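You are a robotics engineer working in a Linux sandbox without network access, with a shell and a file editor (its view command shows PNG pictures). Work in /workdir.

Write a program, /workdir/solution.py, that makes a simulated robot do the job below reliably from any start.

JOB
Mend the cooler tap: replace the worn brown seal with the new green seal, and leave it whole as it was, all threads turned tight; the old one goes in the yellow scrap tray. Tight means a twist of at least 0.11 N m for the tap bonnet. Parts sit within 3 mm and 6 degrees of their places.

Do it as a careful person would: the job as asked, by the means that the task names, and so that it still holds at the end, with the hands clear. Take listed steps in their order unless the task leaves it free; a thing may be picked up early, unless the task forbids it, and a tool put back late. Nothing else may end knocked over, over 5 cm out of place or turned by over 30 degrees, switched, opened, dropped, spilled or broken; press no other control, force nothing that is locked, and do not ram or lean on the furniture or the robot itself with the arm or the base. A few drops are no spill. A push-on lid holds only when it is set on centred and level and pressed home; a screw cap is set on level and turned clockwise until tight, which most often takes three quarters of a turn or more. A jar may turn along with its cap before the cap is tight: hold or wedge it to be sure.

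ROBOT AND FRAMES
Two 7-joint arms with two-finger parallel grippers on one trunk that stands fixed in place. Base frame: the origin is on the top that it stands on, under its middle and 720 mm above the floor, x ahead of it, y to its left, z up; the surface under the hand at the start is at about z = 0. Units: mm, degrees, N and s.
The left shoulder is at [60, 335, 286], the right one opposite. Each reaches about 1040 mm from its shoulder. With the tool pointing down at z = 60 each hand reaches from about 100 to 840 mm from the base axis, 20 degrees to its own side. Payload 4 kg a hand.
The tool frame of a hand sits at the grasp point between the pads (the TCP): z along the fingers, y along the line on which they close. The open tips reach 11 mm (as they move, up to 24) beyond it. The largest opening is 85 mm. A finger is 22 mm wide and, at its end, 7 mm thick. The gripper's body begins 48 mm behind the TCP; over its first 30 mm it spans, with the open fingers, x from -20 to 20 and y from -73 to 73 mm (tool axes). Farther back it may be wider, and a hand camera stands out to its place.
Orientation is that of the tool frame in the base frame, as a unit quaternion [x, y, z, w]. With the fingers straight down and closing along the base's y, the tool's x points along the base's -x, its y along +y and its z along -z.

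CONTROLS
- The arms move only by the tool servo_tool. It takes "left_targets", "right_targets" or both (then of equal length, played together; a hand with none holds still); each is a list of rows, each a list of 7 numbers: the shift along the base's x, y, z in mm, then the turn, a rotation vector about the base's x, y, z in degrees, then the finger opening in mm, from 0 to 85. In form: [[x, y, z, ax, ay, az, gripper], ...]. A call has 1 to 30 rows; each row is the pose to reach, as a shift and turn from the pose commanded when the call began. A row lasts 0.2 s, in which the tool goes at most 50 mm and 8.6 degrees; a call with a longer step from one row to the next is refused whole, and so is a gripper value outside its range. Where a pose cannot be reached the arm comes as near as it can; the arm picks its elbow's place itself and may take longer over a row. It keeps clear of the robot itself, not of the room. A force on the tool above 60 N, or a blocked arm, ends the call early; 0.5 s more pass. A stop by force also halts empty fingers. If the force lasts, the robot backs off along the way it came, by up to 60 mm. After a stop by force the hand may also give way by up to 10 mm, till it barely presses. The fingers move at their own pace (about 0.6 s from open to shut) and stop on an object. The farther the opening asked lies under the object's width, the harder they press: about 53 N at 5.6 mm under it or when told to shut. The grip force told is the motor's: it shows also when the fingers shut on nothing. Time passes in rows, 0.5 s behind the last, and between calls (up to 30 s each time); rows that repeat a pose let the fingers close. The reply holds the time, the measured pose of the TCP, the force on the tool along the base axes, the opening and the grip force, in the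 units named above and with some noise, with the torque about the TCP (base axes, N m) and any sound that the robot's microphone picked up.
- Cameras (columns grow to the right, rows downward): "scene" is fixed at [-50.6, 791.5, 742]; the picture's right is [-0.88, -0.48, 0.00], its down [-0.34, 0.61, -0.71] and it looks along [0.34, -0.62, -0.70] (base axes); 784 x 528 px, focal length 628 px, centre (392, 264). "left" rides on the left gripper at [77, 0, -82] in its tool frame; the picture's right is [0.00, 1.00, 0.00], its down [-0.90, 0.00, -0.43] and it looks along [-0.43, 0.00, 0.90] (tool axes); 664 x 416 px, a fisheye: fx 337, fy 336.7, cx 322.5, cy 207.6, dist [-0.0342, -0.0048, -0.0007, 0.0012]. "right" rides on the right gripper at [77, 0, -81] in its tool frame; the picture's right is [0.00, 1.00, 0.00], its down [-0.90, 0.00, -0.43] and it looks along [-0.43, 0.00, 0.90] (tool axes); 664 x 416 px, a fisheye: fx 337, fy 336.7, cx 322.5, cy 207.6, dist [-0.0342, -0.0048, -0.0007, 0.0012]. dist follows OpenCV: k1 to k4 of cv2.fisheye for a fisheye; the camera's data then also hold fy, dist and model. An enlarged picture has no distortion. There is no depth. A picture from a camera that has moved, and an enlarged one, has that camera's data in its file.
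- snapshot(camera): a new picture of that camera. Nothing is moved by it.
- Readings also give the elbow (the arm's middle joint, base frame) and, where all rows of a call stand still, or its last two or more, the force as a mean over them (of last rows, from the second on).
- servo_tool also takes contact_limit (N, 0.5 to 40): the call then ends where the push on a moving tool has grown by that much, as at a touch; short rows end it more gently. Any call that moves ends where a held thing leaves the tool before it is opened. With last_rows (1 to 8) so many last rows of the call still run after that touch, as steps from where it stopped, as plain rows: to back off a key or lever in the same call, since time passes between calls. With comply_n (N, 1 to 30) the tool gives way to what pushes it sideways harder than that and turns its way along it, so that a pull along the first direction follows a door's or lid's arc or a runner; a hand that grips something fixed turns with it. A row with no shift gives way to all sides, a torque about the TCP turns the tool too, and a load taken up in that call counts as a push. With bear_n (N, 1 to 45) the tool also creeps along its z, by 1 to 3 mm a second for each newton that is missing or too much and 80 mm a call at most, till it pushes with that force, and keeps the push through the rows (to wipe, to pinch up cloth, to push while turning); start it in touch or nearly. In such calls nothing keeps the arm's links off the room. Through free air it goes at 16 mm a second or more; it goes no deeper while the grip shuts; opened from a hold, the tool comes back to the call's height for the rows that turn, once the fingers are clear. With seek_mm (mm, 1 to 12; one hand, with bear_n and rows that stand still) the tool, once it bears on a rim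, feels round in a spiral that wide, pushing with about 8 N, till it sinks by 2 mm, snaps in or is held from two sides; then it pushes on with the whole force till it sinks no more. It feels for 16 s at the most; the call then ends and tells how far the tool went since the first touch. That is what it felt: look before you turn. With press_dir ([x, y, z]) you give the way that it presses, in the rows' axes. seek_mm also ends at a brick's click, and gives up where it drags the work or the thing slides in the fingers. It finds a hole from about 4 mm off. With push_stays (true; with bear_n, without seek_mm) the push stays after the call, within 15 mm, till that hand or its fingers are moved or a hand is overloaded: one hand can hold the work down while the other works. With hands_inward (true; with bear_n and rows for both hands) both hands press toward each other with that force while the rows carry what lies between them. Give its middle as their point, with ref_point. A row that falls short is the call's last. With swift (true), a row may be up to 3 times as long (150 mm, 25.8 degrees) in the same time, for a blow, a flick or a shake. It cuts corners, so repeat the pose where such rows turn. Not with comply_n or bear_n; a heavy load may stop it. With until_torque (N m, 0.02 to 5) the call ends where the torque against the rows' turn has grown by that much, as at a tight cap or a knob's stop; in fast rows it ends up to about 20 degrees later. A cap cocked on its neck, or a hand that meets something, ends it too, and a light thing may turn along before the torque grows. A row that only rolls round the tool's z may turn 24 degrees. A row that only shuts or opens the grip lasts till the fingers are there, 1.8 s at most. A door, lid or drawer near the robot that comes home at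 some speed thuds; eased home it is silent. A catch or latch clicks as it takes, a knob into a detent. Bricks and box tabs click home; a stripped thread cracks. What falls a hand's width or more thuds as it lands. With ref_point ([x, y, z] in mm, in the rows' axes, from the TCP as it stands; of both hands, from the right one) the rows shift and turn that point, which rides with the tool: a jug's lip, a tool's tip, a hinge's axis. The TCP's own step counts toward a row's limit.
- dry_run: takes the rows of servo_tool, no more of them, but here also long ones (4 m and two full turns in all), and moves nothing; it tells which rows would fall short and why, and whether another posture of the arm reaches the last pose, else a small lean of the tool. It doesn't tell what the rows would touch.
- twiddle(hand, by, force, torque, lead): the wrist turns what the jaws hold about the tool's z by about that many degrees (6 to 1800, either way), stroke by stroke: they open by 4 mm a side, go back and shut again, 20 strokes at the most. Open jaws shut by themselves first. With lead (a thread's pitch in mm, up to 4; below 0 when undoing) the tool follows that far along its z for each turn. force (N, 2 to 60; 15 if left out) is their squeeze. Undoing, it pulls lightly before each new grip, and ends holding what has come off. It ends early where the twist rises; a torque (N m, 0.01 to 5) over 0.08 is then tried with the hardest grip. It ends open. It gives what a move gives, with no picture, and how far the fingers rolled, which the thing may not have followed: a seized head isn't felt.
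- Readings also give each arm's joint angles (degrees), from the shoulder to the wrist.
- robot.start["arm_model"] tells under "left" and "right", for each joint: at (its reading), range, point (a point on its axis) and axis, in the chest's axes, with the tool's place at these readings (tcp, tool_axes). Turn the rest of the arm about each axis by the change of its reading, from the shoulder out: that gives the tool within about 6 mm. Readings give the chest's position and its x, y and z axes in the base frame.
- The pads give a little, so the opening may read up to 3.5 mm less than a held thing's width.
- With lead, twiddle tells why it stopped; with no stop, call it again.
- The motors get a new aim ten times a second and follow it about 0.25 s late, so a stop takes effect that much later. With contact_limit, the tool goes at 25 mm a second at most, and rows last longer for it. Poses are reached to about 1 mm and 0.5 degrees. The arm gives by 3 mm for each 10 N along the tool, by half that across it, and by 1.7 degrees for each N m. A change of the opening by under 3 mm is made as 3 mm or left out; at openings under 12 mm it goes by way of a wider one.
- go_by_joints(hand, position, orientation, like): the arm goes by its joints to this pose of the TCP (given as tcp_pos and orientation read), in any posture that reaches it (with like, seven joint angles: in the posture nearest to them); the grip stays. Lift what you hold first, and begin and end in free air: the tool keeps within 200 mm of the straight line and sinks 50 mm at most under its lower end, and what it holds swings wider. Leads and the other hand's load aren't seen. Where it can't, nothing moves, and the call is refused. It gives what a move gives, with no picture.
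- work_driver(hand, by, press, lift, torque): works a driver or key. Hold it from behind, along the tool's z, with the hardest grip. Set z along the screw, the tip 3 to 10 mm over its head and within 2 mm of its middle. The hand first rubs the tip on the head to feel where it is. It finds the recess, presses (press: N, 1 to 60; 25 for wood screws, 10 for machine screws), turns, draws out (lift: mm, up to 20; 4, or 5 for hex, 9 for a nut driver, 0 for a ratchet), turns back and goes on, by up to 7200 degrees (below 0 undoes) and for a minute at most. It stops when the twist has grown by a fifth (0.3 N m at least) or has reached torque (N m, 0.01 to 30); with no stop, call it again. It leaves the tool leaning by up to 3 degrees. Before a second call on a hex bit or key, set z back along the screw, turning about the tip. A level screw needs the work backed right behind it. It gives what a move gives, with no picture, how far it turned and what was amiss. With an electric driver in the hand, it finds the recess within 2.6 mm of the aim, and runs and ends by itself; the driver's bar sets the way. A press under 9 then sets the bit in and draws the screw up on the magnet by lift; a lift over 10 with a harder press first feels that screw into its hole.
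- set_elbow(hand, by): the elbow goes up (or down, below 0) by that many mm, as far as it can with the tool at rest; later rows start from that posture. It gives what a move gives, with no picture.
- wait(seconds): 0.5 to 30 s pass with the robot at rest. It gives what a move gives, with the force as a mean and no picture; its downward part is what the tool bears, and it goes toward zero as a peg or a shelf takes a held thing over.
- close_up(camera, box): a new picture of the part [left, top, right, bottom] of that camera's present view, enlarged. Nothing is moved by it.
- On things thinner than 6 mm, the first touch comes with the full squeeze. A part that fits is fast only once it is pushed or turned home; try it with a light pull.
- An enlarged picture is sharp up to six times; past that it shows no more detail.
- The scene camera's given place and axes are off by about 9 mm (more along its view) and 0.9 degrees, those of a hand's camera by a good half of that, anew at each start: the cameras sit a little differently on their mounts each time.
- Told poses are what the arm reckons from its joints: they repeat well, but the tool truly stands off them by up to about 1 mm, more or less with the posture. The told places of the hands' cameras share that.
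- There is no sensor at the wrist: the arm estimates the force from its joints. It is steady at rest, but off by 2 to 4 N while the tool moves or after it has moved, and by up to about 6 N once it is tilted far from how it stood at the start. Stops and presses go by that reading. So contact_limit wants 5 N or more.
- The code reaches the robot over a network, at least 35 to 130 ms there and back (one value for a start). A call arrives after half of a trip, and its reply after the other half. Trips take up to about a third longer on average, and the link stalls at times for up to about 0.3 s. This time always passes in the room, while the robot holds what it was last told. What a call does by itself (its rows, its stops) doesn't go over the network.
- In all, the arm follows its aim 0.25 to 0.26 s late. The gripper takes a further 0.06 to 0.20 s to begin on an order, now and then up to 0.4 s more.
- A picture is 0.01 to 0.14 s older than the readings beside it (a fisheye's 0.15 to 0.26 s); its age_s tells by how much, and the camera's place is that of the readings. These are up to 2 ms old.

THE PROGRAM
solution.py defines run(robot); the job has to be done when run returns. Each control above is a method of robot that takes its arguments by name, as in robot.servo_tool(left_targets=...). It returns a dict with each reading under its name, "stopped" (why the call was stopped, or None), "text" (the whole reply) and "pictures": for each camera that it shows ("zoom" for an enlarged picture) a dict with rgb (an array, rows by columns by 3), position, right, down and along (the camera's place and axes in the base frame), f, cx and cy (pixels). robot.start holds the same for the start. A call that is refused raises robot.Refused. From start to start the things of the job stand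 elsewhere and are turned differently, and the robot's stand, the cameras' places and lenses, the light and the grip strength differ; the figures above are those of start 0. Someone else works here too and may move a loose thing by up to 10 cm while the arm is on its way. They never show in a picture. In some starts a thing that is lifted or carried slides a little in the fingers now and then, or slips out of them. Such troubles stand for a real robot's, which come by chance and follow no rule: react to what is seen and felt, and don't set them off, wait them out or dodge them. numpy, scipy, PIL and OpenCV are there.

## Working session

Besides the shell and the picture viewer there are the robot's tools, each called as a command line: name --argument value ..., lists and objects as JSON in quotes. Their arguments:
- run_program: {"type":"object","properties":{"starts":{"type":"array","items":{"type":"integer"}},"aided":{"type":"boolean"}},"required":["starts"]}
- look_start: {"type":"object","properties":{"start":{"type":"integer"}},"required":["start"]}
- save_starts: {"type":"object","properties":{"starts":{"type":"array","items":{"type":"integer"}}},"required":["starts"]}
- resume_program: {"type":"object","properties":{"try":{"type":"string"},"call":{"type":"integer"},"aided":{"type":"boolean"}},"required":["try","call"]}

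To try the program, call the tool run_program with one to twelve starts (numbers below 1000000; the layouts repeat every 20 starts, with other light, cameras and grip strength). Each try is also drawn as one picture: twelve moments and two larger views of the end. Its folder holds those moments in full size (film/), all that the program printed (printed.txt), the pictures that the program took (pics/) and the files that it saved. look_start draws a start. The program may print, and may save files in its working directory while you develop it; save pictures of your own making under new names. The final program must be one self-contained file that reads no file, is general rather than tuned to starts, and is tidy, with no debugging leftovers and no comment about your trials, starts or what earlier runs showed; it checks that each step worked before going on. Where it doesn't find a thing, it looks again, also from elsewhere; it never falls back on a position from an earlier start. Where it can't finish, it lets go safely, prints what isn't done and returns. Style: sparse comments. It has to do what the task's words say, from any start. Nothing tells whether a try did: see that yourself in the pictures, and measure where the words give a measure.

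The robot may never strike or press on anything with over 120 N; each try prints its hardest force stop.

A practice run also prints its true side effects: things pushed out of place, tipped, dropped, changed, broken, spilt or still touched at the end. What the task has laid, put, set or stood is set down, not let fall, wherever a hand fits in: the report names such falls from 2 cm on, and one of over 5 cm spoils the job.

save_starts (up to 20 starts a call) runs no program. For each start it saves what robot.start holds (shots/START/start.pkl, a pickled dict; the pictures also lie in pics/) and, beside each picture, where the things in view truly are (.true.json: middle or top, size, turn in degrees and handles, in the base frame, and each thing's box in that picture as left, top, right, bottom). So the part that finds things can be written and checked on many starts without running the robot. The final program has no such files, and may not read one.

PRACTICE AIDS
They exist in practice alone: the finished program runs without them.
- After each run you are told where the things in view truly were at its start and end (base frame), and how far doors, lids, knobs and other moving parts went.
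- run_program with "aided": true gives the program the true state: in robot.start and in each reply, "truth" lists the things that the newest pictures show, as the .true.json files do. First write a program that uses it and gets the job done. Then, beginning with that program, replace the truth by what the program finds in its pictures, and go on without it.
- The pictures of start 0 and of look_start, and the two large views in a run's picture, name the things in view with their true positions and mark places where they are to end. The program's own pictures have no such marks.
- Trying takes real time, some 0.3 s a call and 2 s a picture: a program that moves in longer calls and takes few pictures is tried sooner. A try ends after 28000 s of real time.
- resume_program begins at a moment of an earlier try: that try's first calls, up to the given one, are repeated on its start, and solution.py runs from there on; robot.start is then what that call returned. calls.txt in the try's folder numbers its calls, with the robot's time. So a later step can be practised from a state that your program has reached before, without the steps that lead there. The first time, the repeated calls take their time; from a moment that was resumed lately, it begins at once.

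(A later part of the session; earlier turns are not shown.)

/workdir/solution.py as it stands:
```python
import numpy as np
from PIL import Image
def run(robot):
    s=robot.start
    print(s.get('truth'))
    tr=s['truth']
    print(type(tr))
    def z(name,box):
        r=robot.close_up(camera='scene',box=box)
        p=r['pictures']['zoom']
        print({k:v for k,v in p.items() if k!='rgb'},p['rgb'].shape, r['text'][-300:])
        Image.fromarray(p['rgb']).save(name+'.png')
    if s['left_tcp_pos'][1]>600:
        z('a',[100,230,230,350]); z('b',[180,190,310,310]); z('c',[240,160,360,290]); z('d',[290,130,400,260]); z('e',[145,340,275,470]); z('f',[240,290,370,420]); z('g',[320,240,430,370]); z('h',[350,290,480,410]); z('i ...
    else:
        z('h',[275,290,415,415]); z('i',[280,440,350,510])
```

run_program --starts '[4,11]' --aided true

```text
start 4: the program ran to its end; ended at 2 s after 9 calls; force stops 0; side effects: none; picture: runs/002_start4/film.png
truly, at the start (base frame, mm): new green seal middle [162.0, 453.0, 31.0], turned 162.0 degrees; tap bonnet middle [238.0, 300.0, 69.0], turned -90.0 degrees; blue tap paddle middle [217.0, 300.0, 97.0], turned -90.0 degrees; yellow scrap tray inside top [258.0, 80.0, 4.0], turned -90.0 degrees; cooler tap leaflet middle [436.0, 397.0, 133.0], turned -94.0 degrees; thing middle [428.0, 821.0, 42.0], turned 180.0 degrees; yellow scrap tray middle [258.0, 80.0, 13.0], turned -90.0 degrees; thing middle [606.0, 822.0, 43.0], turned 180.0 degrees; thing middle [429.0, -221.0, 43.0], turned 180.0 degrees
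truly, at the end (base frame, mm): new green seal middle [162.0, 453.0, 31.0], turned 162.0 degrees; tap bonnet middle [238.0, 300.0, 69.0], turned -90.0 degrees; blue tap paddle middle [217.0, 300.0, 97.0], turned -90.0 degrees; yellow scrap tray inside top [258.0, 80.0, 4.0], turned -90.0 degrees; cooler tap leaflet middle [436.0, 397.0, 133.0], turned -94.0 degrees; thing middle [428.0, 821.0, 42.0], turned 180.0 degrees; yellow scrap tray middle [258.0, 80.0, 13.0], turned -90.0 degrees; thing middle [606.0, 822.0, 43.0], turned 180.0 degrees; thing middle [429.0, -221.0, 43.0], turned 180.0 degrees
0.759 , -0.5036]), 'f': 3191.5, 'cx': 1390.8, 'cy': 149.6, 'age_s': 0.082} (528, 784, 3) 4.40 times; it has an f, cx and cy of its own
{'position': array([ -90.2, 1015.4,  633.1]), 'right': array([-0.8786, -0.4776,  0.    ]), 'down': array([-0.2405,  0.4425, -0.8639]), 'along': array([ 0.4126, -0.759 , -0.5036]), 'f': 3191.5, 'cx': 1038.8, 'cy': 325.6, 'age_s': 0.086} (528, 784, 3) 4.40 times; it has an f, cx and cy of its own
{'position': array([ -90.2, 1015.4,  633.1]), 'right': array([-0.8786, -0.4776,  0.    ]), 'down': array([-0.2405,  0.4425, -0.8639]), 'along': array([ 0.4126, -0.759 , -0.5036]), 'f': 2946.0, 'cx': 765.7, 'cy': 422.4, 'age_s': 0.089} (528, 784, 3) 4.06 times; it has an f, cx and cy of its own
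{'position': array([ -90.2, 1015.4,  633.1]), 'right': array([-0.8786, -0.4776,  0.    ]), 'down': array([-0.2405,  0.4425, -0.8639]), 'along': array([ 0.4126, -0.759 , -0.5036]), 'f': 2946.0, 'cx': 582.9, 'cy': 544.2, 'age_s': 0.103} (528, 784, 3) 4.06 times; it has an f, cx and cy of its own
{'position': array([ -90.2, 1015.4,  633.1]), 'right': array([-0.8786, -0.4776,  0.    ]), 'down': array([-0.2405,  0.4425, -0.8639]), 'along': array([ 0.4126, -0.759 , -0.5036]), 'f': 2946.0, 'cx': 1131.2, 'cy': -308.7, 'age_s': 0.061} (528, 784, 3) 4.06 times; it has an f, cx and cy of its own
{'position': array([ -90.2, 1015.4,  633.1]), 'right': array([-0.8786, -0.4776,  0.    ]), 'down': array([-0.2405,  0.4425, -0.8639]), 'along': array([ 0.4126, -0.759 , -0.5036]), 'f': 2946.0, 'cx': 745.4, 'cy': -105.6, 'age_s': 0.075} (528, 784, 3) 4.06 times; it has an f, cx and cy of its own
{'position': array([ -90.2, 1015.4,  633.1]), 'right': array([-0.8786, -0.4776,  0.    ]), 'down': array([-0.2405,  0.4425, -0.8639]), 'along': array([ 0.4126, -0.759 , -0.5036]), 'f': 2946.0, 'cx': 461.0, 'cy': 97.5, 'age_s': 0.088} (528, 784, 3) 4.06 times; it has an f, cx and cy of its own
{'position': array([ -90.2, 1015.4,  633.1]), 'right': array([-0.8786, -0.4776,  0.    ]), 'down': array([-0.2405,  0.4425, -0.8639]), 'along': array([ 0.4126, -0.759 , -0.5036]), 'f': 3191.5, 'cx': 290.8, 'cy': -114.4, 'age_s': 0.092} (528, 784, 3) 4.40 times; it has an f, cx and cy of its own
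{'position': array([ -90.2, 1015.4,  633.1]), 'right': array([-0.8786, -0.4776,  0.    ]), 'down': array([-0.2405,  0.4425, -0.8639]), 'along': array([ 0.4126, -0.759 , -0.5036]), 'f': 5891.9, 'cx': 123.9, 'cy': -1186.0, 'age_s': 0.06} (528, 784, 3) 8.12 times; it has an f, cx and cy of its own

start 11: the program ran to its end; ended at 0 s after 2 calls; force stops 0; side effects: none; picture: runs/002_start11/film.png
truly, at the start (base frame, mm): new green seal middle [165.0, -83.0, 31.0], turned 141.0 degrees; tap bonnet middle [350.0, -62.0, 69.0], turned 0.0 degrees; blue tap paddle middle [350.0, -83.0, 97.0], turned 0.0 degrees; yellow scrap tray inside top [570.0, -42.0, 4.0], turned 0.0 degrees; cooler tap leaflet middle [337.0, 202.0, 133.0], turned 2.0 degrees; yellow scrap tray middle [570.0, -42.0, 13.0], turned 0.0 degrees
truly, at the end (base frame, mm): new green seal middle [165.0, -83.0, 31.0], turned 141.0 degrees; tap bonnet middle [350.0, -62.0, 69.0], turned 0.0 degrees; blue tap paddle middle [350.0, -83.0, 97.0], turned 0.0 degrees; yellow scrap tray inside top [570.0, -42.0, 4.0], turned 0.0 degrees; cooler tap leaflet middle [337.0, 202.0, 133.0], turned 2.0 degrees; yellow scrap tray middle [570.0, -42.0, 13.0], turned 0.0 degrees
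[{'name': 'new green seal', 'centre': [165.0, -83.0, 31.0], 'size': [21.0, 21.0, 61.0], 'yaw': 141.0, 'tilt': 0, 'foot_top_z': [0.0, 61.0]}, {'name': 'tap bonnet', 'centre': [350.0, -62.0, 69.0], 'size': [39.0, 39.0, 34.0], 'yaw': 0.0, 'tilt': 0, 'foot_top_z': [52.0, 87.0]}, {'name': 'blue tap paddle', 'centre': [350.0, -83.0, 97.0], 'size': [30.0, 62.0, 20.0], 'yaw': 0.0, 'tilt': 0, 'foot_top_z': [87.0, 107.0]}, {'name': 'yellow scrap tray inside', 'top': [570.0, -42.0, 4.0], 'size': [108.0, 78.0], 'yaw': 0.0}, {'name': 'cooler tap leaflet', 'centre': [337.0, 202.0, 133.0], 'size': [420.0, 193.0, 265.0], 'yaw': 2.0, 'tilt': 0, 'foot_top_z': [0.0, 265.0]}, {'name': 'yellow scrap tray', 'centre': [570.0, -42.0, 13.0], 'size': [120.0, 90.0, 25.0], 'yaw': 0.0, 'tilt': 0, 'foot_top_z': [0.0, 25.0]}]
<class 'list'>
{'position': array([-246. , -264.4,  583.6]), 'right': array([ 0.2623, -0.965 ,  0.    ]), 'down': array([-0.5452, -0.1482, -0.8251]), 'along': array([ 0.7962,  0.2164, -0.565 ]), 'f': 2945.0, 'cx': 590.5, 'cy': -109.8, 'age_s': 0.021} (528, 784, 3) 4.22 times; it has an f, cx and cy of its own
{'position': array([-246. , -264.4,  583.6]), 'right': array([ 0.2623, -0.965 ,  0.    ]), 'down': array([-0.5452, -0.1482, -0.8251]), 'along': array([ 0.7962,  0.2164, -0.565 ]), 'f': 5259.0, 'cx': 972.8, 'cy': -1327.5, 'age_s': 0.048} (528, 784, 3) 7.54 times; it has an f, cx and cy of its own
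```

```bash
cd /workdir; ls runs/002_start4 runs/002_start4/*/ | head -60; cat > mont.py <<'E'
import sys
from PIL import Image, ImageDraw
out,cols,w=sys.argv[1],int(sys.argv[2]),int(sys.argv[3]); fs=sys.argv[4:]
ims=[Image.open(f).convert('RGB') for f in fs]
ims=[i.resize((w,int(i.height*w/i.width)),Image.LANCZOS) for i in ims]
h=max(i.height for i in ims)
W=Image.new('RGB',(w*cols,h*((len(ims)+cols-1)//cols)))
for k,i in enumerate(ims):
    ImageDraw.Draw(i).text((3,3),'/'.join(fs[k].split('/')[-3:]),fill=(255,0,0))
    W.paste(i,((k%cols)*w,(k//cols)*h))
W.save(out)
E
D=$(dirname $(find runs/002_start4 -name a.png)); python3 mont.py m0.png 2 784 $D/{a,b,c,d,e,f}.png;  python3 mont.py m1.png 2 784 $D/{h,i}.png ${D/start4/start11}/{h,i}.png
```

```text
runs/002_start4:
a.png
b.png
c.png
calls.txt
d.png
e.png
f.png
film
film.png
g.png
h.png
i.png
pics
printed.txt
solution.py

runs/002_start4/film/:
00_0s.png
01_0s.png
02_0s.png
03_0s.png
04_0s.png
05_0s.png
06_2s.png
07_2s.png
08_2s.png
09_2s.png
10_2s.png
11_2s.png

runs/002_start4/pics/:
000_left.json
000_left.png
000_right.json
000_right.png
000_scene.json
000_scene.png
001_zoom.json
001_zoom.png
002_zoom.json
002_zoom.png
003_zoom.json
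003_zoom.png
004_zoom.json
004_zoom.png
005_zoom.json
005_zoom.png
006_zoom.json
006_zoom.png
007_zoom.json
007_zoom.png
008_zoom.json
008_zoom.png
009_zoom.json
009_zoom.png
```

View /workdir/m0.png

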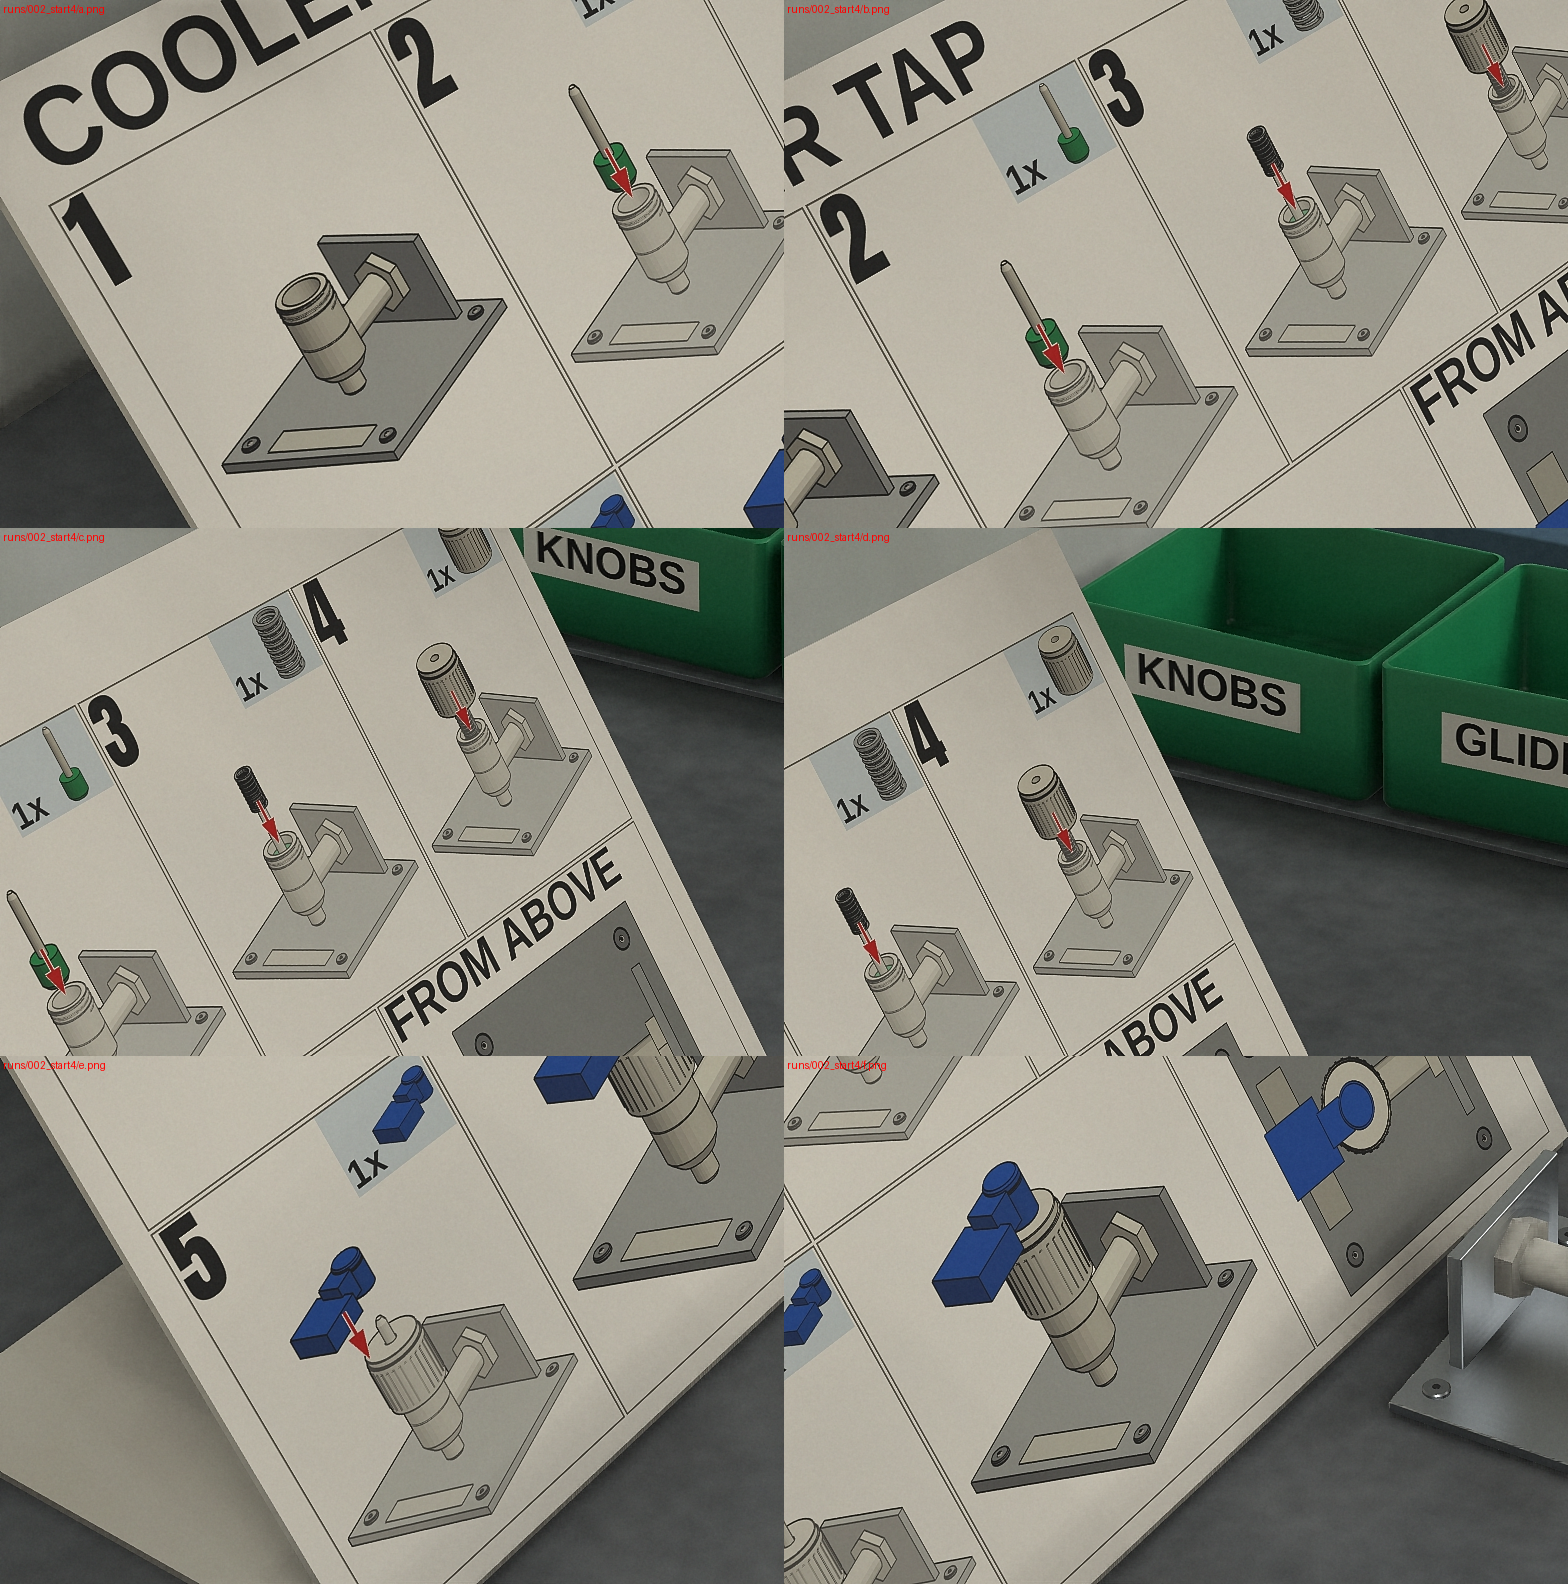

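View /workdir/m1.png

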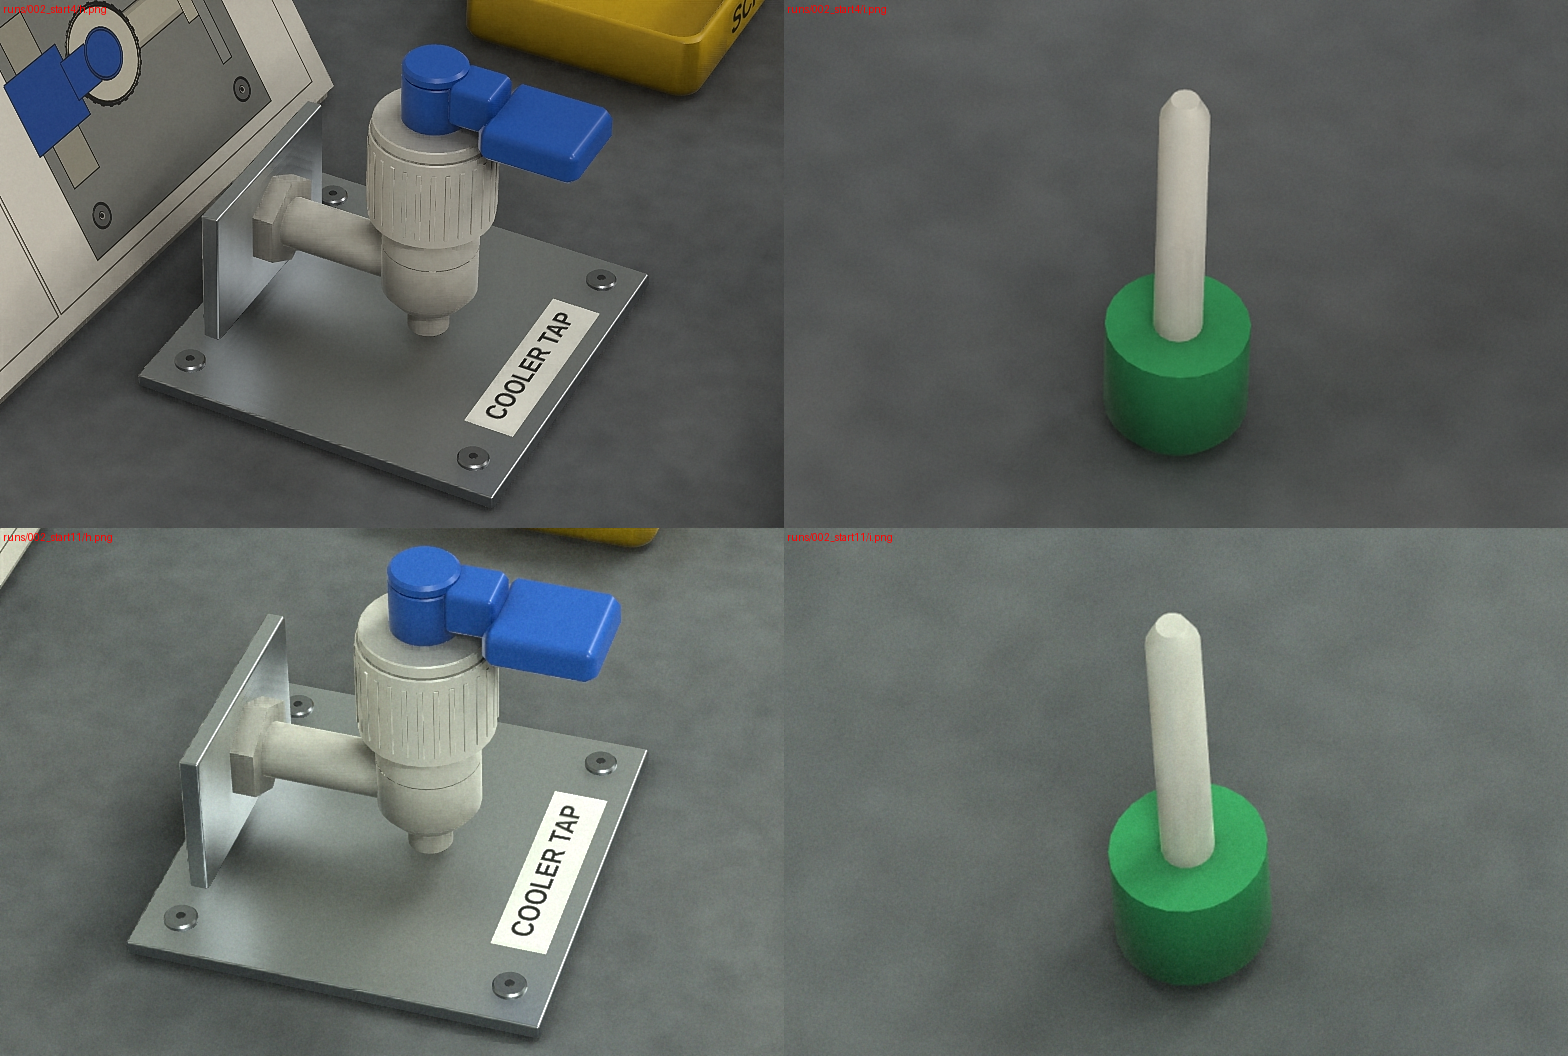

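```bash
cd /workdir; mkdir -p ex; cat > ex/lib.py <<'E'
import numpy as np, time
from PIL import Image
from scipy.spatial.transform import Rotation as Rot
def down(yaw):
    # yaw: direction in which the camera looks (minus tool x)
    return Rot.from_euler('z',yaw,degrees=True)*Rot.from_quat([0,1,0,0])
class A:
    def __init__(s,robot,h):
        s.r=robot; s.h=h; s.last=robot.start; s.n=0
    @property
    def p(s): return np.array(s.last[s.h+'_tcp_pos'],float)
    @property
    def R(s): return Rot.from_quat(s.last[s.h+'_orientation'])
    def show(s,tag=''):
        l=s.last;h=s.h
        e=(s.R*down(0).inv()).as_euler('zyx',degrees=True).round(2)
        extra={k:v for k,v in l.items() if not k.startswith(('left_','right_','chest')) and k not in('text','pictures','truth','time','stopped','arm_model')}
        txt=[x for x in l['text'].split('\n') if not x.startswith(('left_','right_','chest','time'))]
        print(tag,'t',l['time'],l[h+'_tcp_pos'],e,'F',l[h+'_ft_force'],'T',l[h+'_torque'],'w',l[h+'_grip_width'],l[h+'_grasp_force'],'j7',l[h+'_joint angles'][6],l['stopped'] or '',extra or '',txt or '',list(l.get('pictures',{})) or '')
    def servo(s,rows,**k):
        s.last=s.r.servo_tool(**{s.h+'_targets':[list(map(float,r)) for r in rows]},**k); return s.last
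    def go(s,p,R=None,g=None,step=40,**k):
        if g is not None: s.g=g
        for it in range(5):
            d=np.array(p,float)-s.p; rv=((R or s.R)*s.R.inv()).as_rotvec(degrees=True) if R is not None else np.zeros(3)
            n=int(max(np.linalg.norm(d)/step,np.linalg.norm(rv)/8))+1
            s.servo([[*(d*i/n),*(rv*i/n),s.g] for i in range(1,min(n,30)+1)],**k)
            if n<=30 or s.last['stopped']: break
    def rel(s,d,step=10,**k): s.go(s.p+d,step=step,**k)
    def grip(s,g):
        s.g=g; s.servo([[0,0,0,0,0,0,g]]*3)
    def call(s,name,**k):
        s.last=getattr(s.r,name)(**k); s.show(name)
    def zoom(s,cam,P,mm,name):
        if cam=='scene' and hasattr(s,'sc'): c=s.sc
        else:
            c=s.r.snapshot(camera=cam)['pictures'][cam]
            if cam=='scene': s.sc=c
        v=np.array(P)-c['position']; x,y,z=v@c['right'],v@c['down'],v@c['along']
        if cam!='scene':
            r=np.hypot(x,y); th=np.arctan2(r,z); u,w=c['cx']+c['f']*th*x/r,c['cy']+c['f']*th*y/r
        else: u,w=c['cx']+c['f']*x/z,c['cy']+c['f']*y/z
        h=c['f']*mm/np.linalg.norm(v); H,W=c['rgb'].shape[:2]
        r=s.r.close_up(camera=cam,box=[int(max(0,u-h)),int(max(0,w-h)),int(min(W,u+h)),int(min(H,w+h))])
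        Image.fromarray(r['pictures']['zoom']['rgb']).save(name+'.png')
        for t in r.get('truth',[]):
            if t['name'] not in('thing','cooler tap leaflet') and 'tray' not in t['name']: print('    ',name,{k:v for k,v in t.items() if k!='box'})
        return r
E
cat > ex/e1.py <<'E'
def run(robot):
    a=A(robot,'right'); T=np.array([350,-62,0.])
    a.show('start')
    a.go(T+[0,0,200],down(90),50); a.show('above')
    a.go(T+[0,0,140],down(90),50); a.show('above')
    a.go(T+[0,0,140],down(90),50); a.show('above')
    r=a.zoom('right',T+[0,0,100],45,'a'); print({k:v for k,v in r['pictures']['zoom'].items() if k!='rgb'},r['text'])
    a.go(T+[0,0,113],down(90),40); a.show('at')
    a.grip(40); a.show('still')
    a.grip(0); a.show('grip')
    a.zoom('scene',T+[0,0,90],60,'b')
    a.zoom('right',T+[0,0,100],45,'c')
    for i in range(12):
        a.servo([[0,0,1,0,0,0,0],[0,0,2,0,0,0,0]]); a.show('pull')
    a.zoom('scene',T+[0,0,90],60,'d')
    a.zoom('right',T+[0,0,100],45,'e')
E
cat ex/lib.py ex/e1.py > solution.py
```

```text
(no output)
```

run_program --starts '[11]' --aided true

```text
start 11: the program ran to its end; ended at 24 s after 27 calls; force stops 0; side effects: ct paddle is still touched; picture: runs/003_start11/film.png
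truly, at the start (base frame, mm): new green seal middle [165.0, -83.0, 31.0], turned 141.0 degrees; tap bonnet middle [350.0, -62.0, 69.0], turned 0.0 degrees; blue tap paddle middle [350.0, -83.0, 97.0], turned 0.0 degrees; yellow scrap tray inside top [570.0, -42.0, 4.0], turned 0.0 degrees; cooler tap leaflet middle [337.0, 202.0, 133.0], turned 2.0 degrees; yellow scrap tray middle [570.0, -42.0, 13.0], turned 0.0 degrees
truly, at the end (base frame, mm): new green seal middle [165.0, -83.0, 31.0], turned 141.0 degrees; tap bonnet middle [350.0, -62.0, 69.0], turned 0.0 degrees; blue tap paddle middle [350.0, -83.0, 120.0], turned 0.0 degrees; worn brown seal middle [350.0, -62.0, 71.0], turned 0.0 degrees; yellow scrap tray inside top [570.0, -42.0, 4.0], turned 0.0 degrees; cooler tap leaflet middle [337.0, 202.0, 133.0], turned 2.0 degrees; yellow scrap tray middle [570.0, -42.0, 13.0], turned 0.0 degrees
 167.5  {"right joints allow a turn about the tool's z of": [360.0, -10.0]} ["right joints allow a turn about the tool's z of: [360.0, -10.0]"] 
pull t 19.4 [349.5, -62.1, 128.3] [ 9.016e+01  8.000e-02 -8.000e-02] F [-1.1, 0.2, -1.3] T [0.03, -0.05, 0.05] w 20.0 36.5 j7 167.7  {"right joints allow a turn about the tool's z of": [360.0, -10.0]} ["right joints allow a turn about the tool's z of: [360.0, -10.0]"] 
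pull t 20.4 [349.8, -62.1, 130.1] [ 9.016e+01  8.000e-02 -8.000e-02] F [-0.4, 0.6, -1.2] T [-0.05, -0.03, 0.09] w 20.0 36.6 j7 167.8  {"right joints allow a turn about the tool's z of": [360.0, -10.0]} ["right joints allow a turn about the tool's z of: [360.0, -10.0]"] 
pull t 21.4 [349.7, -62.2, 132.1] [ 9.016e+01  8.000e-02 -8.000e-02] F [-0.6, -0.5, -1.5] T [0.02, -0.15, -0.11] w 20.0 36.4 j7 167.9  {"right joints allow a turn about the tool's z of": [360.0, -10.0]} ["right joints allow a turn about the tool's z of: [360.0, -10.0]"] 
pull t 22.4 [349.5, -62.2, 134.5] [ 9.016e+01  8.000e-02 -8.000e-02] F [-0.6, -0.1, -1.1] T [0.13, 0.0, -0.08] w 20.0 37.0 j7 168.1  {"right joints allow a turn about the tool's z of": [360.0, -10.0]} ["right joints allow a turn about the tool's z of: [360.0, -10.0]"] 
pull t 23.5 [350.3, -61.9, 135.6] [90.16  0.16 -0.  ] F [-0.9, 0.3, -0.7] T [0.12, -0.1, 0.0] w 20.0 36.2 j7 168.3  {"right joints allow a turn about the tool's z of": [360.0, -10.0]} ["right joints allow a turn about the tool's z of: [360.0, -10.0]"] 
     d {'name': 'new green seal', 'centre': [165.0, -83.0, 31.0], 'size': [21.0, 21.0, 61.0], 'yaw': 141.0, 'tilt': 0, 'foot_top_z': [0.0, 61.0]}
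     d {'name': 'tap bonnet', 'centre': [350.0, -62.0, 69.0], 'size': [39.0, 39.0, 34.0], 'yaw': 0.0, 'tilt': 0, 'foot_top_z': [52.0, 87.0]}
     d {'name': 'blue tap paddle', 'centre': [350.0, -83.0, 120.0], 'size': [30.0, 62.0, 20.0], 'yaw': 0.0, 'tilt': 0, 'foot_top_z': [110.0, 130.0]}
     d {'name': 'worn brown seal', 'centre': [350.0, -62.0, 71.0], 'size': [21.0, 21.0, 61.0], 'yaw': 0.0, 'tilt': 0, 'foot_top_z': [40.0, 101.0]}
     e {'name': 'new green seal', 'centre': [165.0, -83.0, 31.0], 'size': [21.0, 21.0, 61.0], 'yaw': 141.0, 'tilt': 0, 'foot_top_z': [0.0, 61.0]}
     e {'name': 'tap bonnet', 'centre': [350.0, -62.0, 69.0], 'size': [39.0, 39.0, 34.0], 'yaw': 0.0, 'tilt': 0, 'foot_top_z': [52.0, 87.0]}
     e {'name': 'blue tap paddle', 'centre': [350.0, -83.0, 120.0], 'size': [30.0, 62.0, 20.0], 'yaw': 0.0, 'tilt': 0, 'foot_top_z': [110.0, 130.0]}
```

```bash
cd /workdir; sed -e 's/{"right joints.*//' runs/003_start11/printed.txt | grep -v "^     " | cut -c1-700 | head -40; ls runs/003_start11/pics; python3 mont.py m0.png 2 700 runs/003_start11/{a,b,c,d,e}.png $(ls runs/003_start11/pics/*right.png | tail -1)
```

```text
start t 0.0 [465.2, -280.4, 336.5] [ 0.  0. -0.] F [0.0, 0.0, 0.0] T [0.0, 0.0, 0.0] w 85.1 0.0 j7 139.9    ['scene', 'right', 'left']
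above t 3.0 [350.3, -61.8, 200.1] [ 8.984e+01  8.000e-02 -8.000e-02] F [-1.7, -0.1, 0.5] T [0.17, -0.2, -0.03] w 50.4 0.0 j7 171.9  
above t 4.2 [349.7, -62.0, 140.4] [ 9.032e+01  2.400e-01 -8.000e-02] F [-0.5, -0.3, 0.0] T [0.02, 0.19, 0.15] w 50.4 0.0 j7 168.7  
above t 5.0 [350.0, -62.1, 140.0] [89.68 -0.32  0.16] F [0.0, -0.3, -0.3] T [-0.05, 0.26, 0.13] w 50.4 0.1 j7 167.8  
{'position': array([ 349.1, -139.7,  222.6]), 'right': array([-1.    ,  0.0056, -0.0052]), 'down': array([0.0028, 0.9016, 0.4324]), 'along': array([ 0.0071,  0.4324, -0.9016]), 'f': 957.6, 'cx': 331.8, 'cy': 202.2, 'age_s': 0.214} 2.84 times; it has an f, cx and cy of its own
at t 6.8 [349.9, -61.9, 112.8] [90.16  0.16 -0.  ] F [0.4, 0.1, 0.4] T [-0.13, 0.11, 0.2] w 40.3 0.0 j7 166.9  
still t 8.0 [350.0, -61.8, 112.9] [ 9.016e+01  8.000e-02 -8.000e-02] F [0.4, 0.2, 0.5] T [-0.15, 0.11, 0.18] w 40.3 0.1 j7 166.9  
grip t 9.6 [349.9, -61.8, 112.9] [90.16  0.16 -0.  ] F [0.0, 0.2, 0.7] T [-0.14, 0.1, 0.22] w 20.0 36.6 j7 166.9  
pull t 11.7 [349.9, -61.9, 112.9] [90.16  0.16 -0.  ] F [0.7, 1.0, -5.0] T [-0.12, 0.08, 0.22] w 20.0 37.5 j7 166.9  
pull t 12.7 [349.9, -61.9, 112.9] [90.16  0.16 -0.  ] F [1.0, 1.5, -11.4] T [-0.1, 0.08, 0.22] w 20.0 36.7 j7 166.9  
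pull t 14.4 [350.0, -62.1, 117.8] [90.16  0.16 -0.  ] F [-0.3, 1.0, -0.4] T [-0.17, 0.18, 0.25] w 20.0 37.2 j7 167.3  
pull t 15.4 [350.1, -62.0, 119.8] [ 9.016e+01  8.000e-02 -8.000e-02] F [-1.1, 1.1, -0.4] T [-0.21, -0.04, 0.11] w 20.0 37.0 j7 167.4  
pull t 16.4 [349.9, -62.0, 122.2] [ 9.016e+01  8.000e-02 -8.000e-02] F [-0.6, 0.6, -0.7] T [-0.01, -0.08, -0.02] w 20.0 37.2 j7 167.5  
pull t 17.4 [350.0, -62.0, 124.2] [ 9.016e+01  8.000e-02 -8.000e-02] F [0.0, -0.1, -1.2] T [0.15, 0.12, 0.03] w 20.0 36.6 j7 167.7  
pull t 18.4 [349.7, -62.2, 126.4] [ 9.016e+01  8.000e-02 -8.000e-02] F [-1.1, 0.4, -1.5] T [0.01, -0.1, 0.09] w 20.0 37.2 j7 167.5  
pull t 19.4 [349.5, -62.1, 128.3] [ 9.016e+01  8.000e-02 -8.000e-02] F [-1.1, 0.2, -1.3] T [0.03, -0.05, 0.05] w 20.0 36.5 j7 167.7  
pull t 20.4 [349.8, -62.1, 130.1] [ 9.016e+01  8.000e-02 -8.000e-02] F [-0.4, 0.6, -1.2] T [-0.05, -0.03, 0.09] w 20.0 36.6 j7 167.8  
pull t 21.4 [349.7, -62.2, 132.1] [ 9.016e+01  8.000e-02 -8.000e-02] F [-0.6, -0.5, -1.5] T [0.02, -0.15, -0.11] w 20.0 36.4 j7 167.9  
pull t 22.4 [349.5, -62.2, 134.5] [ 9.016e+01  8.000e-02 -8.000e-02] F [-0.6, -0.1, -1.1] T [0.13, 0.0, -0.08] w 20.0 37.0 j7 168.1  
pull t 23.5 [350.3, -61.9, 135.6] [90.16  0.16 -0.  ] F [-0.9, 0.3, -0.7] T [0.12, -0.1, 0.0] w 20.0 36.2 j7 168.3  
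000_left.json
000_left.png
000_right.json
000_right.png
000_scene.json
000_scene.png
004_right.json
004_right.png
006_zoom.json
006_zoom.png
010_scene.json
010_scene.png
011_zoom.json
011_zoom.png
012_right.json
012_right.png
013_zoom.json
013_zoom.png
028_zoom.json
028_zoom.png
029_right.json
029_right.png
030_zoom.json
030_zoom.png
```

View /workdir/m0.png

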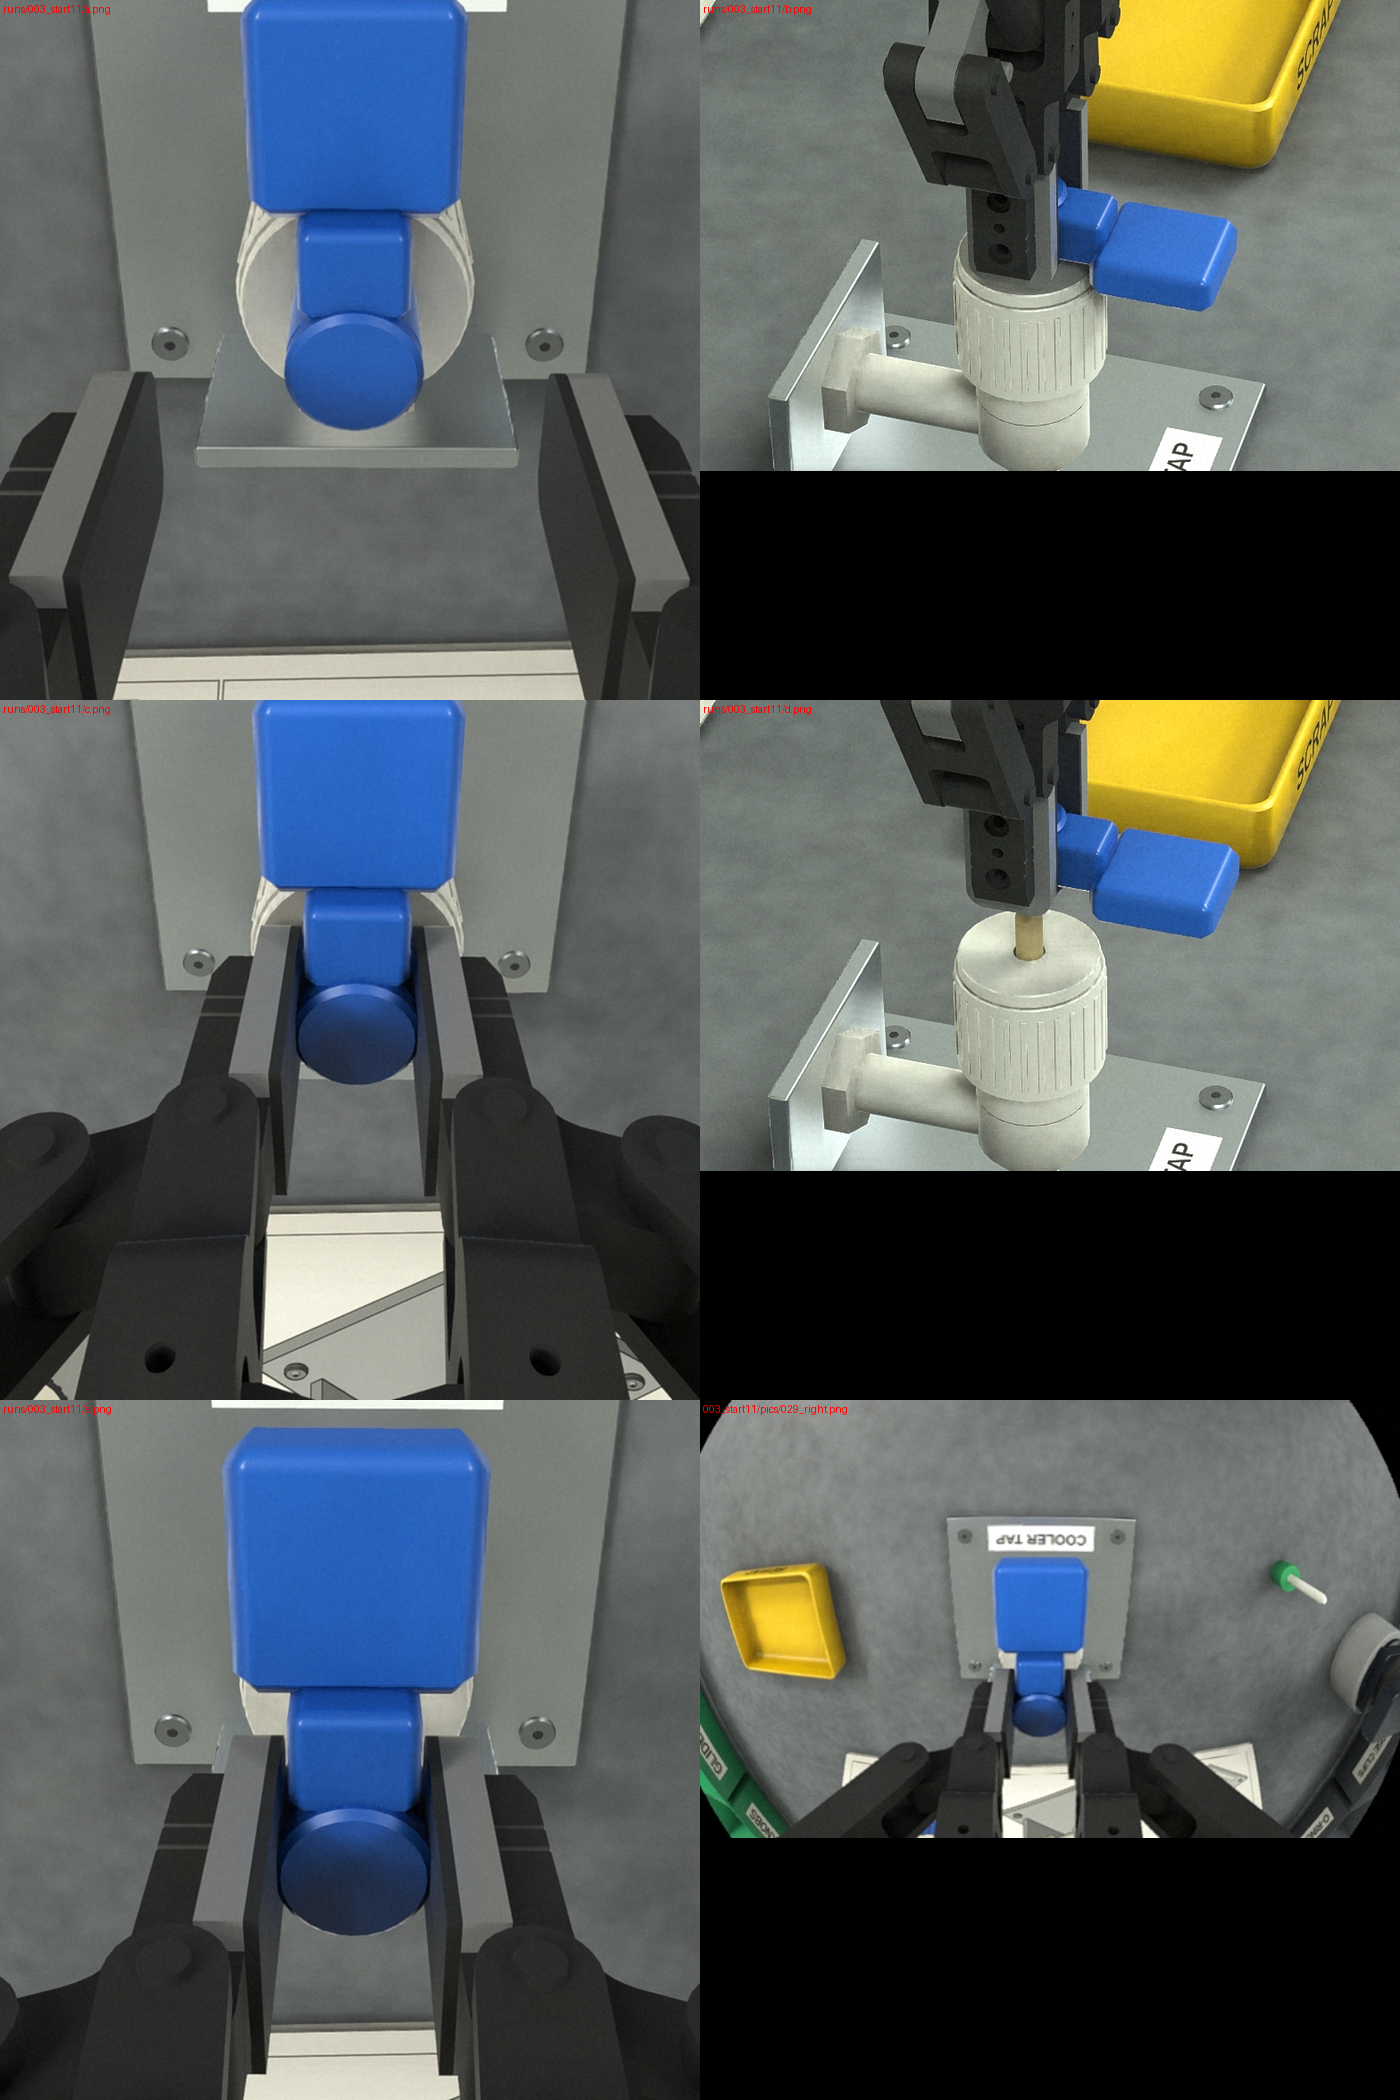

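```bash
cd /workdir; tail -5 runs/003_start11/calls.txt | cut -c1-200; python3 - <<'E'
s=open('ex/lib.py').read()
s=s.replace("startswith(('left_','right_','chest'))","startswith(('left','right','chest'))").replace("startswith(('left_','right_','chest','time'))","startswith(('left','right','chest','time'))").replace("extra or '',txt or ''","txt or ''")
s=s.replace("print('    ',name,{k:v for k,v in t.items() if k!='box'})","print('    ',name,*[v for k,v in t.items() if k!='box'])")
open('ex/lib.py','w').write(s)
E
cat > ex/e2.py <<'E'
def run(robot):
    a=A(robot,'right'); T=np.array([350,-62,0.]); a.g=0
    P=np.array([450,-200,0.])
    a.go(T+[0,0,160],down(90)); a.show('above')
    a.go(P+[0,0,160],down(45)); a.show('above')
    a.go(P+[0,0,32],down(45)); a.show('above')
    a.rel([0,0,-10],step=1,contact_limit=5); a.show('touch')
    a.zoom('scene',P+[0,0,10],50,'a')
    a.grip(35); a.show('open')
    a.rel([0,0,40]); a.show('up')
    a.zoom('scene',P+[0,0,10],50,'b')
    a.go(P+[0,0,160],down(45),60); a.show('above')
    a.go(T+[0,0,160],down(0),60); a.show('above')
    a.zoom('right',T+[0,0,90],40,'c')
    a.go(T+[0,0,82],down(0),60); a.show('at')
    a.grip(0); a.show('grip')
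    a.zoom('right',T+[0,0,80],40,'d')
    a.zoom('scene',T+[0,0,80],50,'e')
    for i in range(4):
        a.servo([[0,0,0,0,0,2,0]]*3); a.show('turn')
    for i in range(4):
        a.servo([[0,0,0,0,0,10,0],[0,0,0,0,0,20,0]]); a.show('turn')
    a.call('twiddle',hand='right',by=-1080,lead=-3,force=30)
    a.zoom('scene',T+[0,0,80],50,'f')
E
cat ex/lib.py ex/e2.py > solution.py
```

```text
23 22.4 s servo_tool
24 23.5 s servo_tool
25 23.6 s close_up
26 23.9 s snapshot
27 24.1 s close_up
```

resume_program --try "003_start11" --call 27 --aided true

```text
start 11: the program ran to its end; ended at 122 s after 28 calls; force stops 0; side effects: none; picture: runs/004_start11/film.png
truly, at the start (base frame, mm): new green seal middle [165.0, -83.0, 31.0], turned 141.0 degrees; tap bonnet middle [350.0, -62.0, 69.0], turned 0.0 degrees; blue tap paddle middle [350.0, -83.0, 97.0], turned 0.0 degrees; yellow scrap tray inside top [570.0, -42.0, 4.0], turned 0.0 degrees; cooler tap leaflet middle [337.0, 202.0, 133.0], turned 2.0 degrees; yellow scrap tray middle [570.0, -42.0, 13.0], turned 0.0 degrees
truly, at the end (base frame, mm): new green seal middle [165.0, -83.0, 31.0], turned 141.0 degrees; tap bonnet middle [350.0, -62.0, 76.0], turned 76.0 degrees; blue tap paddle middle [435.0, -215.0, 10.0], turned -45.0 degrees; worn brown seal middle [350.0, -62.0, 71.0], turned 0.0 degrees; yellow scrap tray inside top [570.0, -42.0, 4.0], turned 0.0 degrees; yellow scrap tray middle [570.0, -42.0, 13.0], turned 0.0 degrees; cooler tap leaflet middle [337.0, 202.0, 133.0], turned 2.0 degrees
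0 [52.0, 87.0]
     c blue tap paddle [435.0, -215.0, 10.0] [30.0, 62.0, 20.0] -45.0 0 [0.0, 20.0]
     c worn brown seal [350.0, -62.0, 71.0] [21.0, 21.0, 61.0] 0.0 0 [40.0, 101.0]
at t 40.9 [350.6, -62.6, 82.1] [0.23 0.11 0.11] F [-0.6, -0.2, 0.1] T [-0.02, 0.08, 0.12] w 60.0 0.0 j7 85.9   
grip t 42.5 [350.4, -61.8, 82.3] [0.23 0.12 0.23] F [-0.7, -0.5, 0.2] T [0.0, -0.01, 0.15] w 38.7 37.1 j7 85.9   
     d new green seal [165.0, -83.0, 31.0] [21.0, 21.0, 61.0] 141.0 0 [0.0, 61.0]
     d tap bonnet [350.0, -62.0, 69.0] [39.0, 39.0, 34.0] 0.0 0 [52.0, 87.0]
     d blue tap paddle [435.0, -215.0, 10.0] [30.0, 62.0, 20.0] -45.0 0 [0.0, 20.0]
     d worn brown seal [350.0, -62.0, 71.0] [21.0, 21.0, 61.0] 0.0 0 [40.0, 101.0]
     e new green seal [165.0, -83.0, 31.0] [21.0, 21.0, 61.0] 141.0 0 [0.0, 61.0]
     e tap bonnet [350.0, -62.0, 69.0] [39.0, 39.0, 34.0] 0.0 0 [52.0, 87.0]
     e blue tap paddle [435.0, -215.0, 10.0] [30.0, 62.0, 20.0] -45.0 0 [0.0, 20.0]
     e worn brown seal [350.0, -62.0, 71.0] [21.0, 21.0, 61.0] 0.0 0 [40.0, 101.0]
turn t 44.5 [350.4, -61.8, 82.3] [1.49 0.12 0.23] F [-0.9, -0.1, 0.0] T [-0.02, 0.16, -0.02] w 38.7 37.0 j7 87.0   
turn t 45.7 [350.4, -61.8, 82.3] [3.67 0.12 0.23] F [-1.1, 0.1, -0.5] T [0.14, -0.01, -0.02] w 38.7 37.5 j7 89.0   
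turn t 46.9 [350.4, -61.8, 82.4] [5.96 0.13 0.22] F [-1.2, 0.8, 0.0] T [-0.08, -0.14, -0.14] w 38.7 36.5 j7 90.8   
turn t 48.1 [350.4, -61.7, 82.4] [7.57 0.13 0.22] F [-1.6, 0.6, 0.3] T [-0.04, -0.09, 0.05] w 38.7 36.9 j7 92.4   
turn t 49.1 [350.4, -61.5, 82.6] [28.02  0.14  0.08] F [-0.9, -0.1, 0.1] T [-0.01, -0.06, -0.03] w 38.7 36.3 j7 109.8   
turn t 50.1 [350.2, -61.3, 82.7] [48.41  0.15  0.06] F [-1.3, 2.9, 0.1] T [-0.04, 0.05, -0.06] w 38.7 36.6 j7 128.1   
turn t 51.1 [350.2, -61.5, 82.8] [6.824e+01 3.200e-01 6.000e-02] F [-1.0, 3.4, 1.9] T [-0.17, 0.29, 0.08] w 38.7 36.6 j7 146.0   
turn t 52.1 [350.0, -61.5, 83.0] [88.38  0.4   0.09] F [-1.3, 2.3, 2.8] T [-0.06, 0.17, 0.06] w 38.7 37.0 j7 164.6   
twiddle t 122.0 [349.8, -61.4, 89.6] [77.91 -0.43 -0.53] F [0.5, -0.2, -0.9] T [0.07, 0.17, -0.12] w 57.6 0.0 j7 159.5  ['fingers rolled: -710.0', 'strokes: 5'] 
     f new green seal [165.0, -83.0, 31.0] [21.0, 21.0, 61.0] 141.0 0 [0.0, 61.0]
     f tap bonnet [350.0, -62.0, 76.0] [39.0, 39.0, 34.0] 76.0 0 [59.0, 93.0]
     f blue tap paddle [435.0, -215.0, 10.0] [30.0, 62.0, 20.0] -45.0 0 [0.0, 20.0]
     f worn brown seal [350.0, -62.0, 71.0] [21.0, 21.0, 61.0] 0.0 0 [40.0, 101.0]
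```

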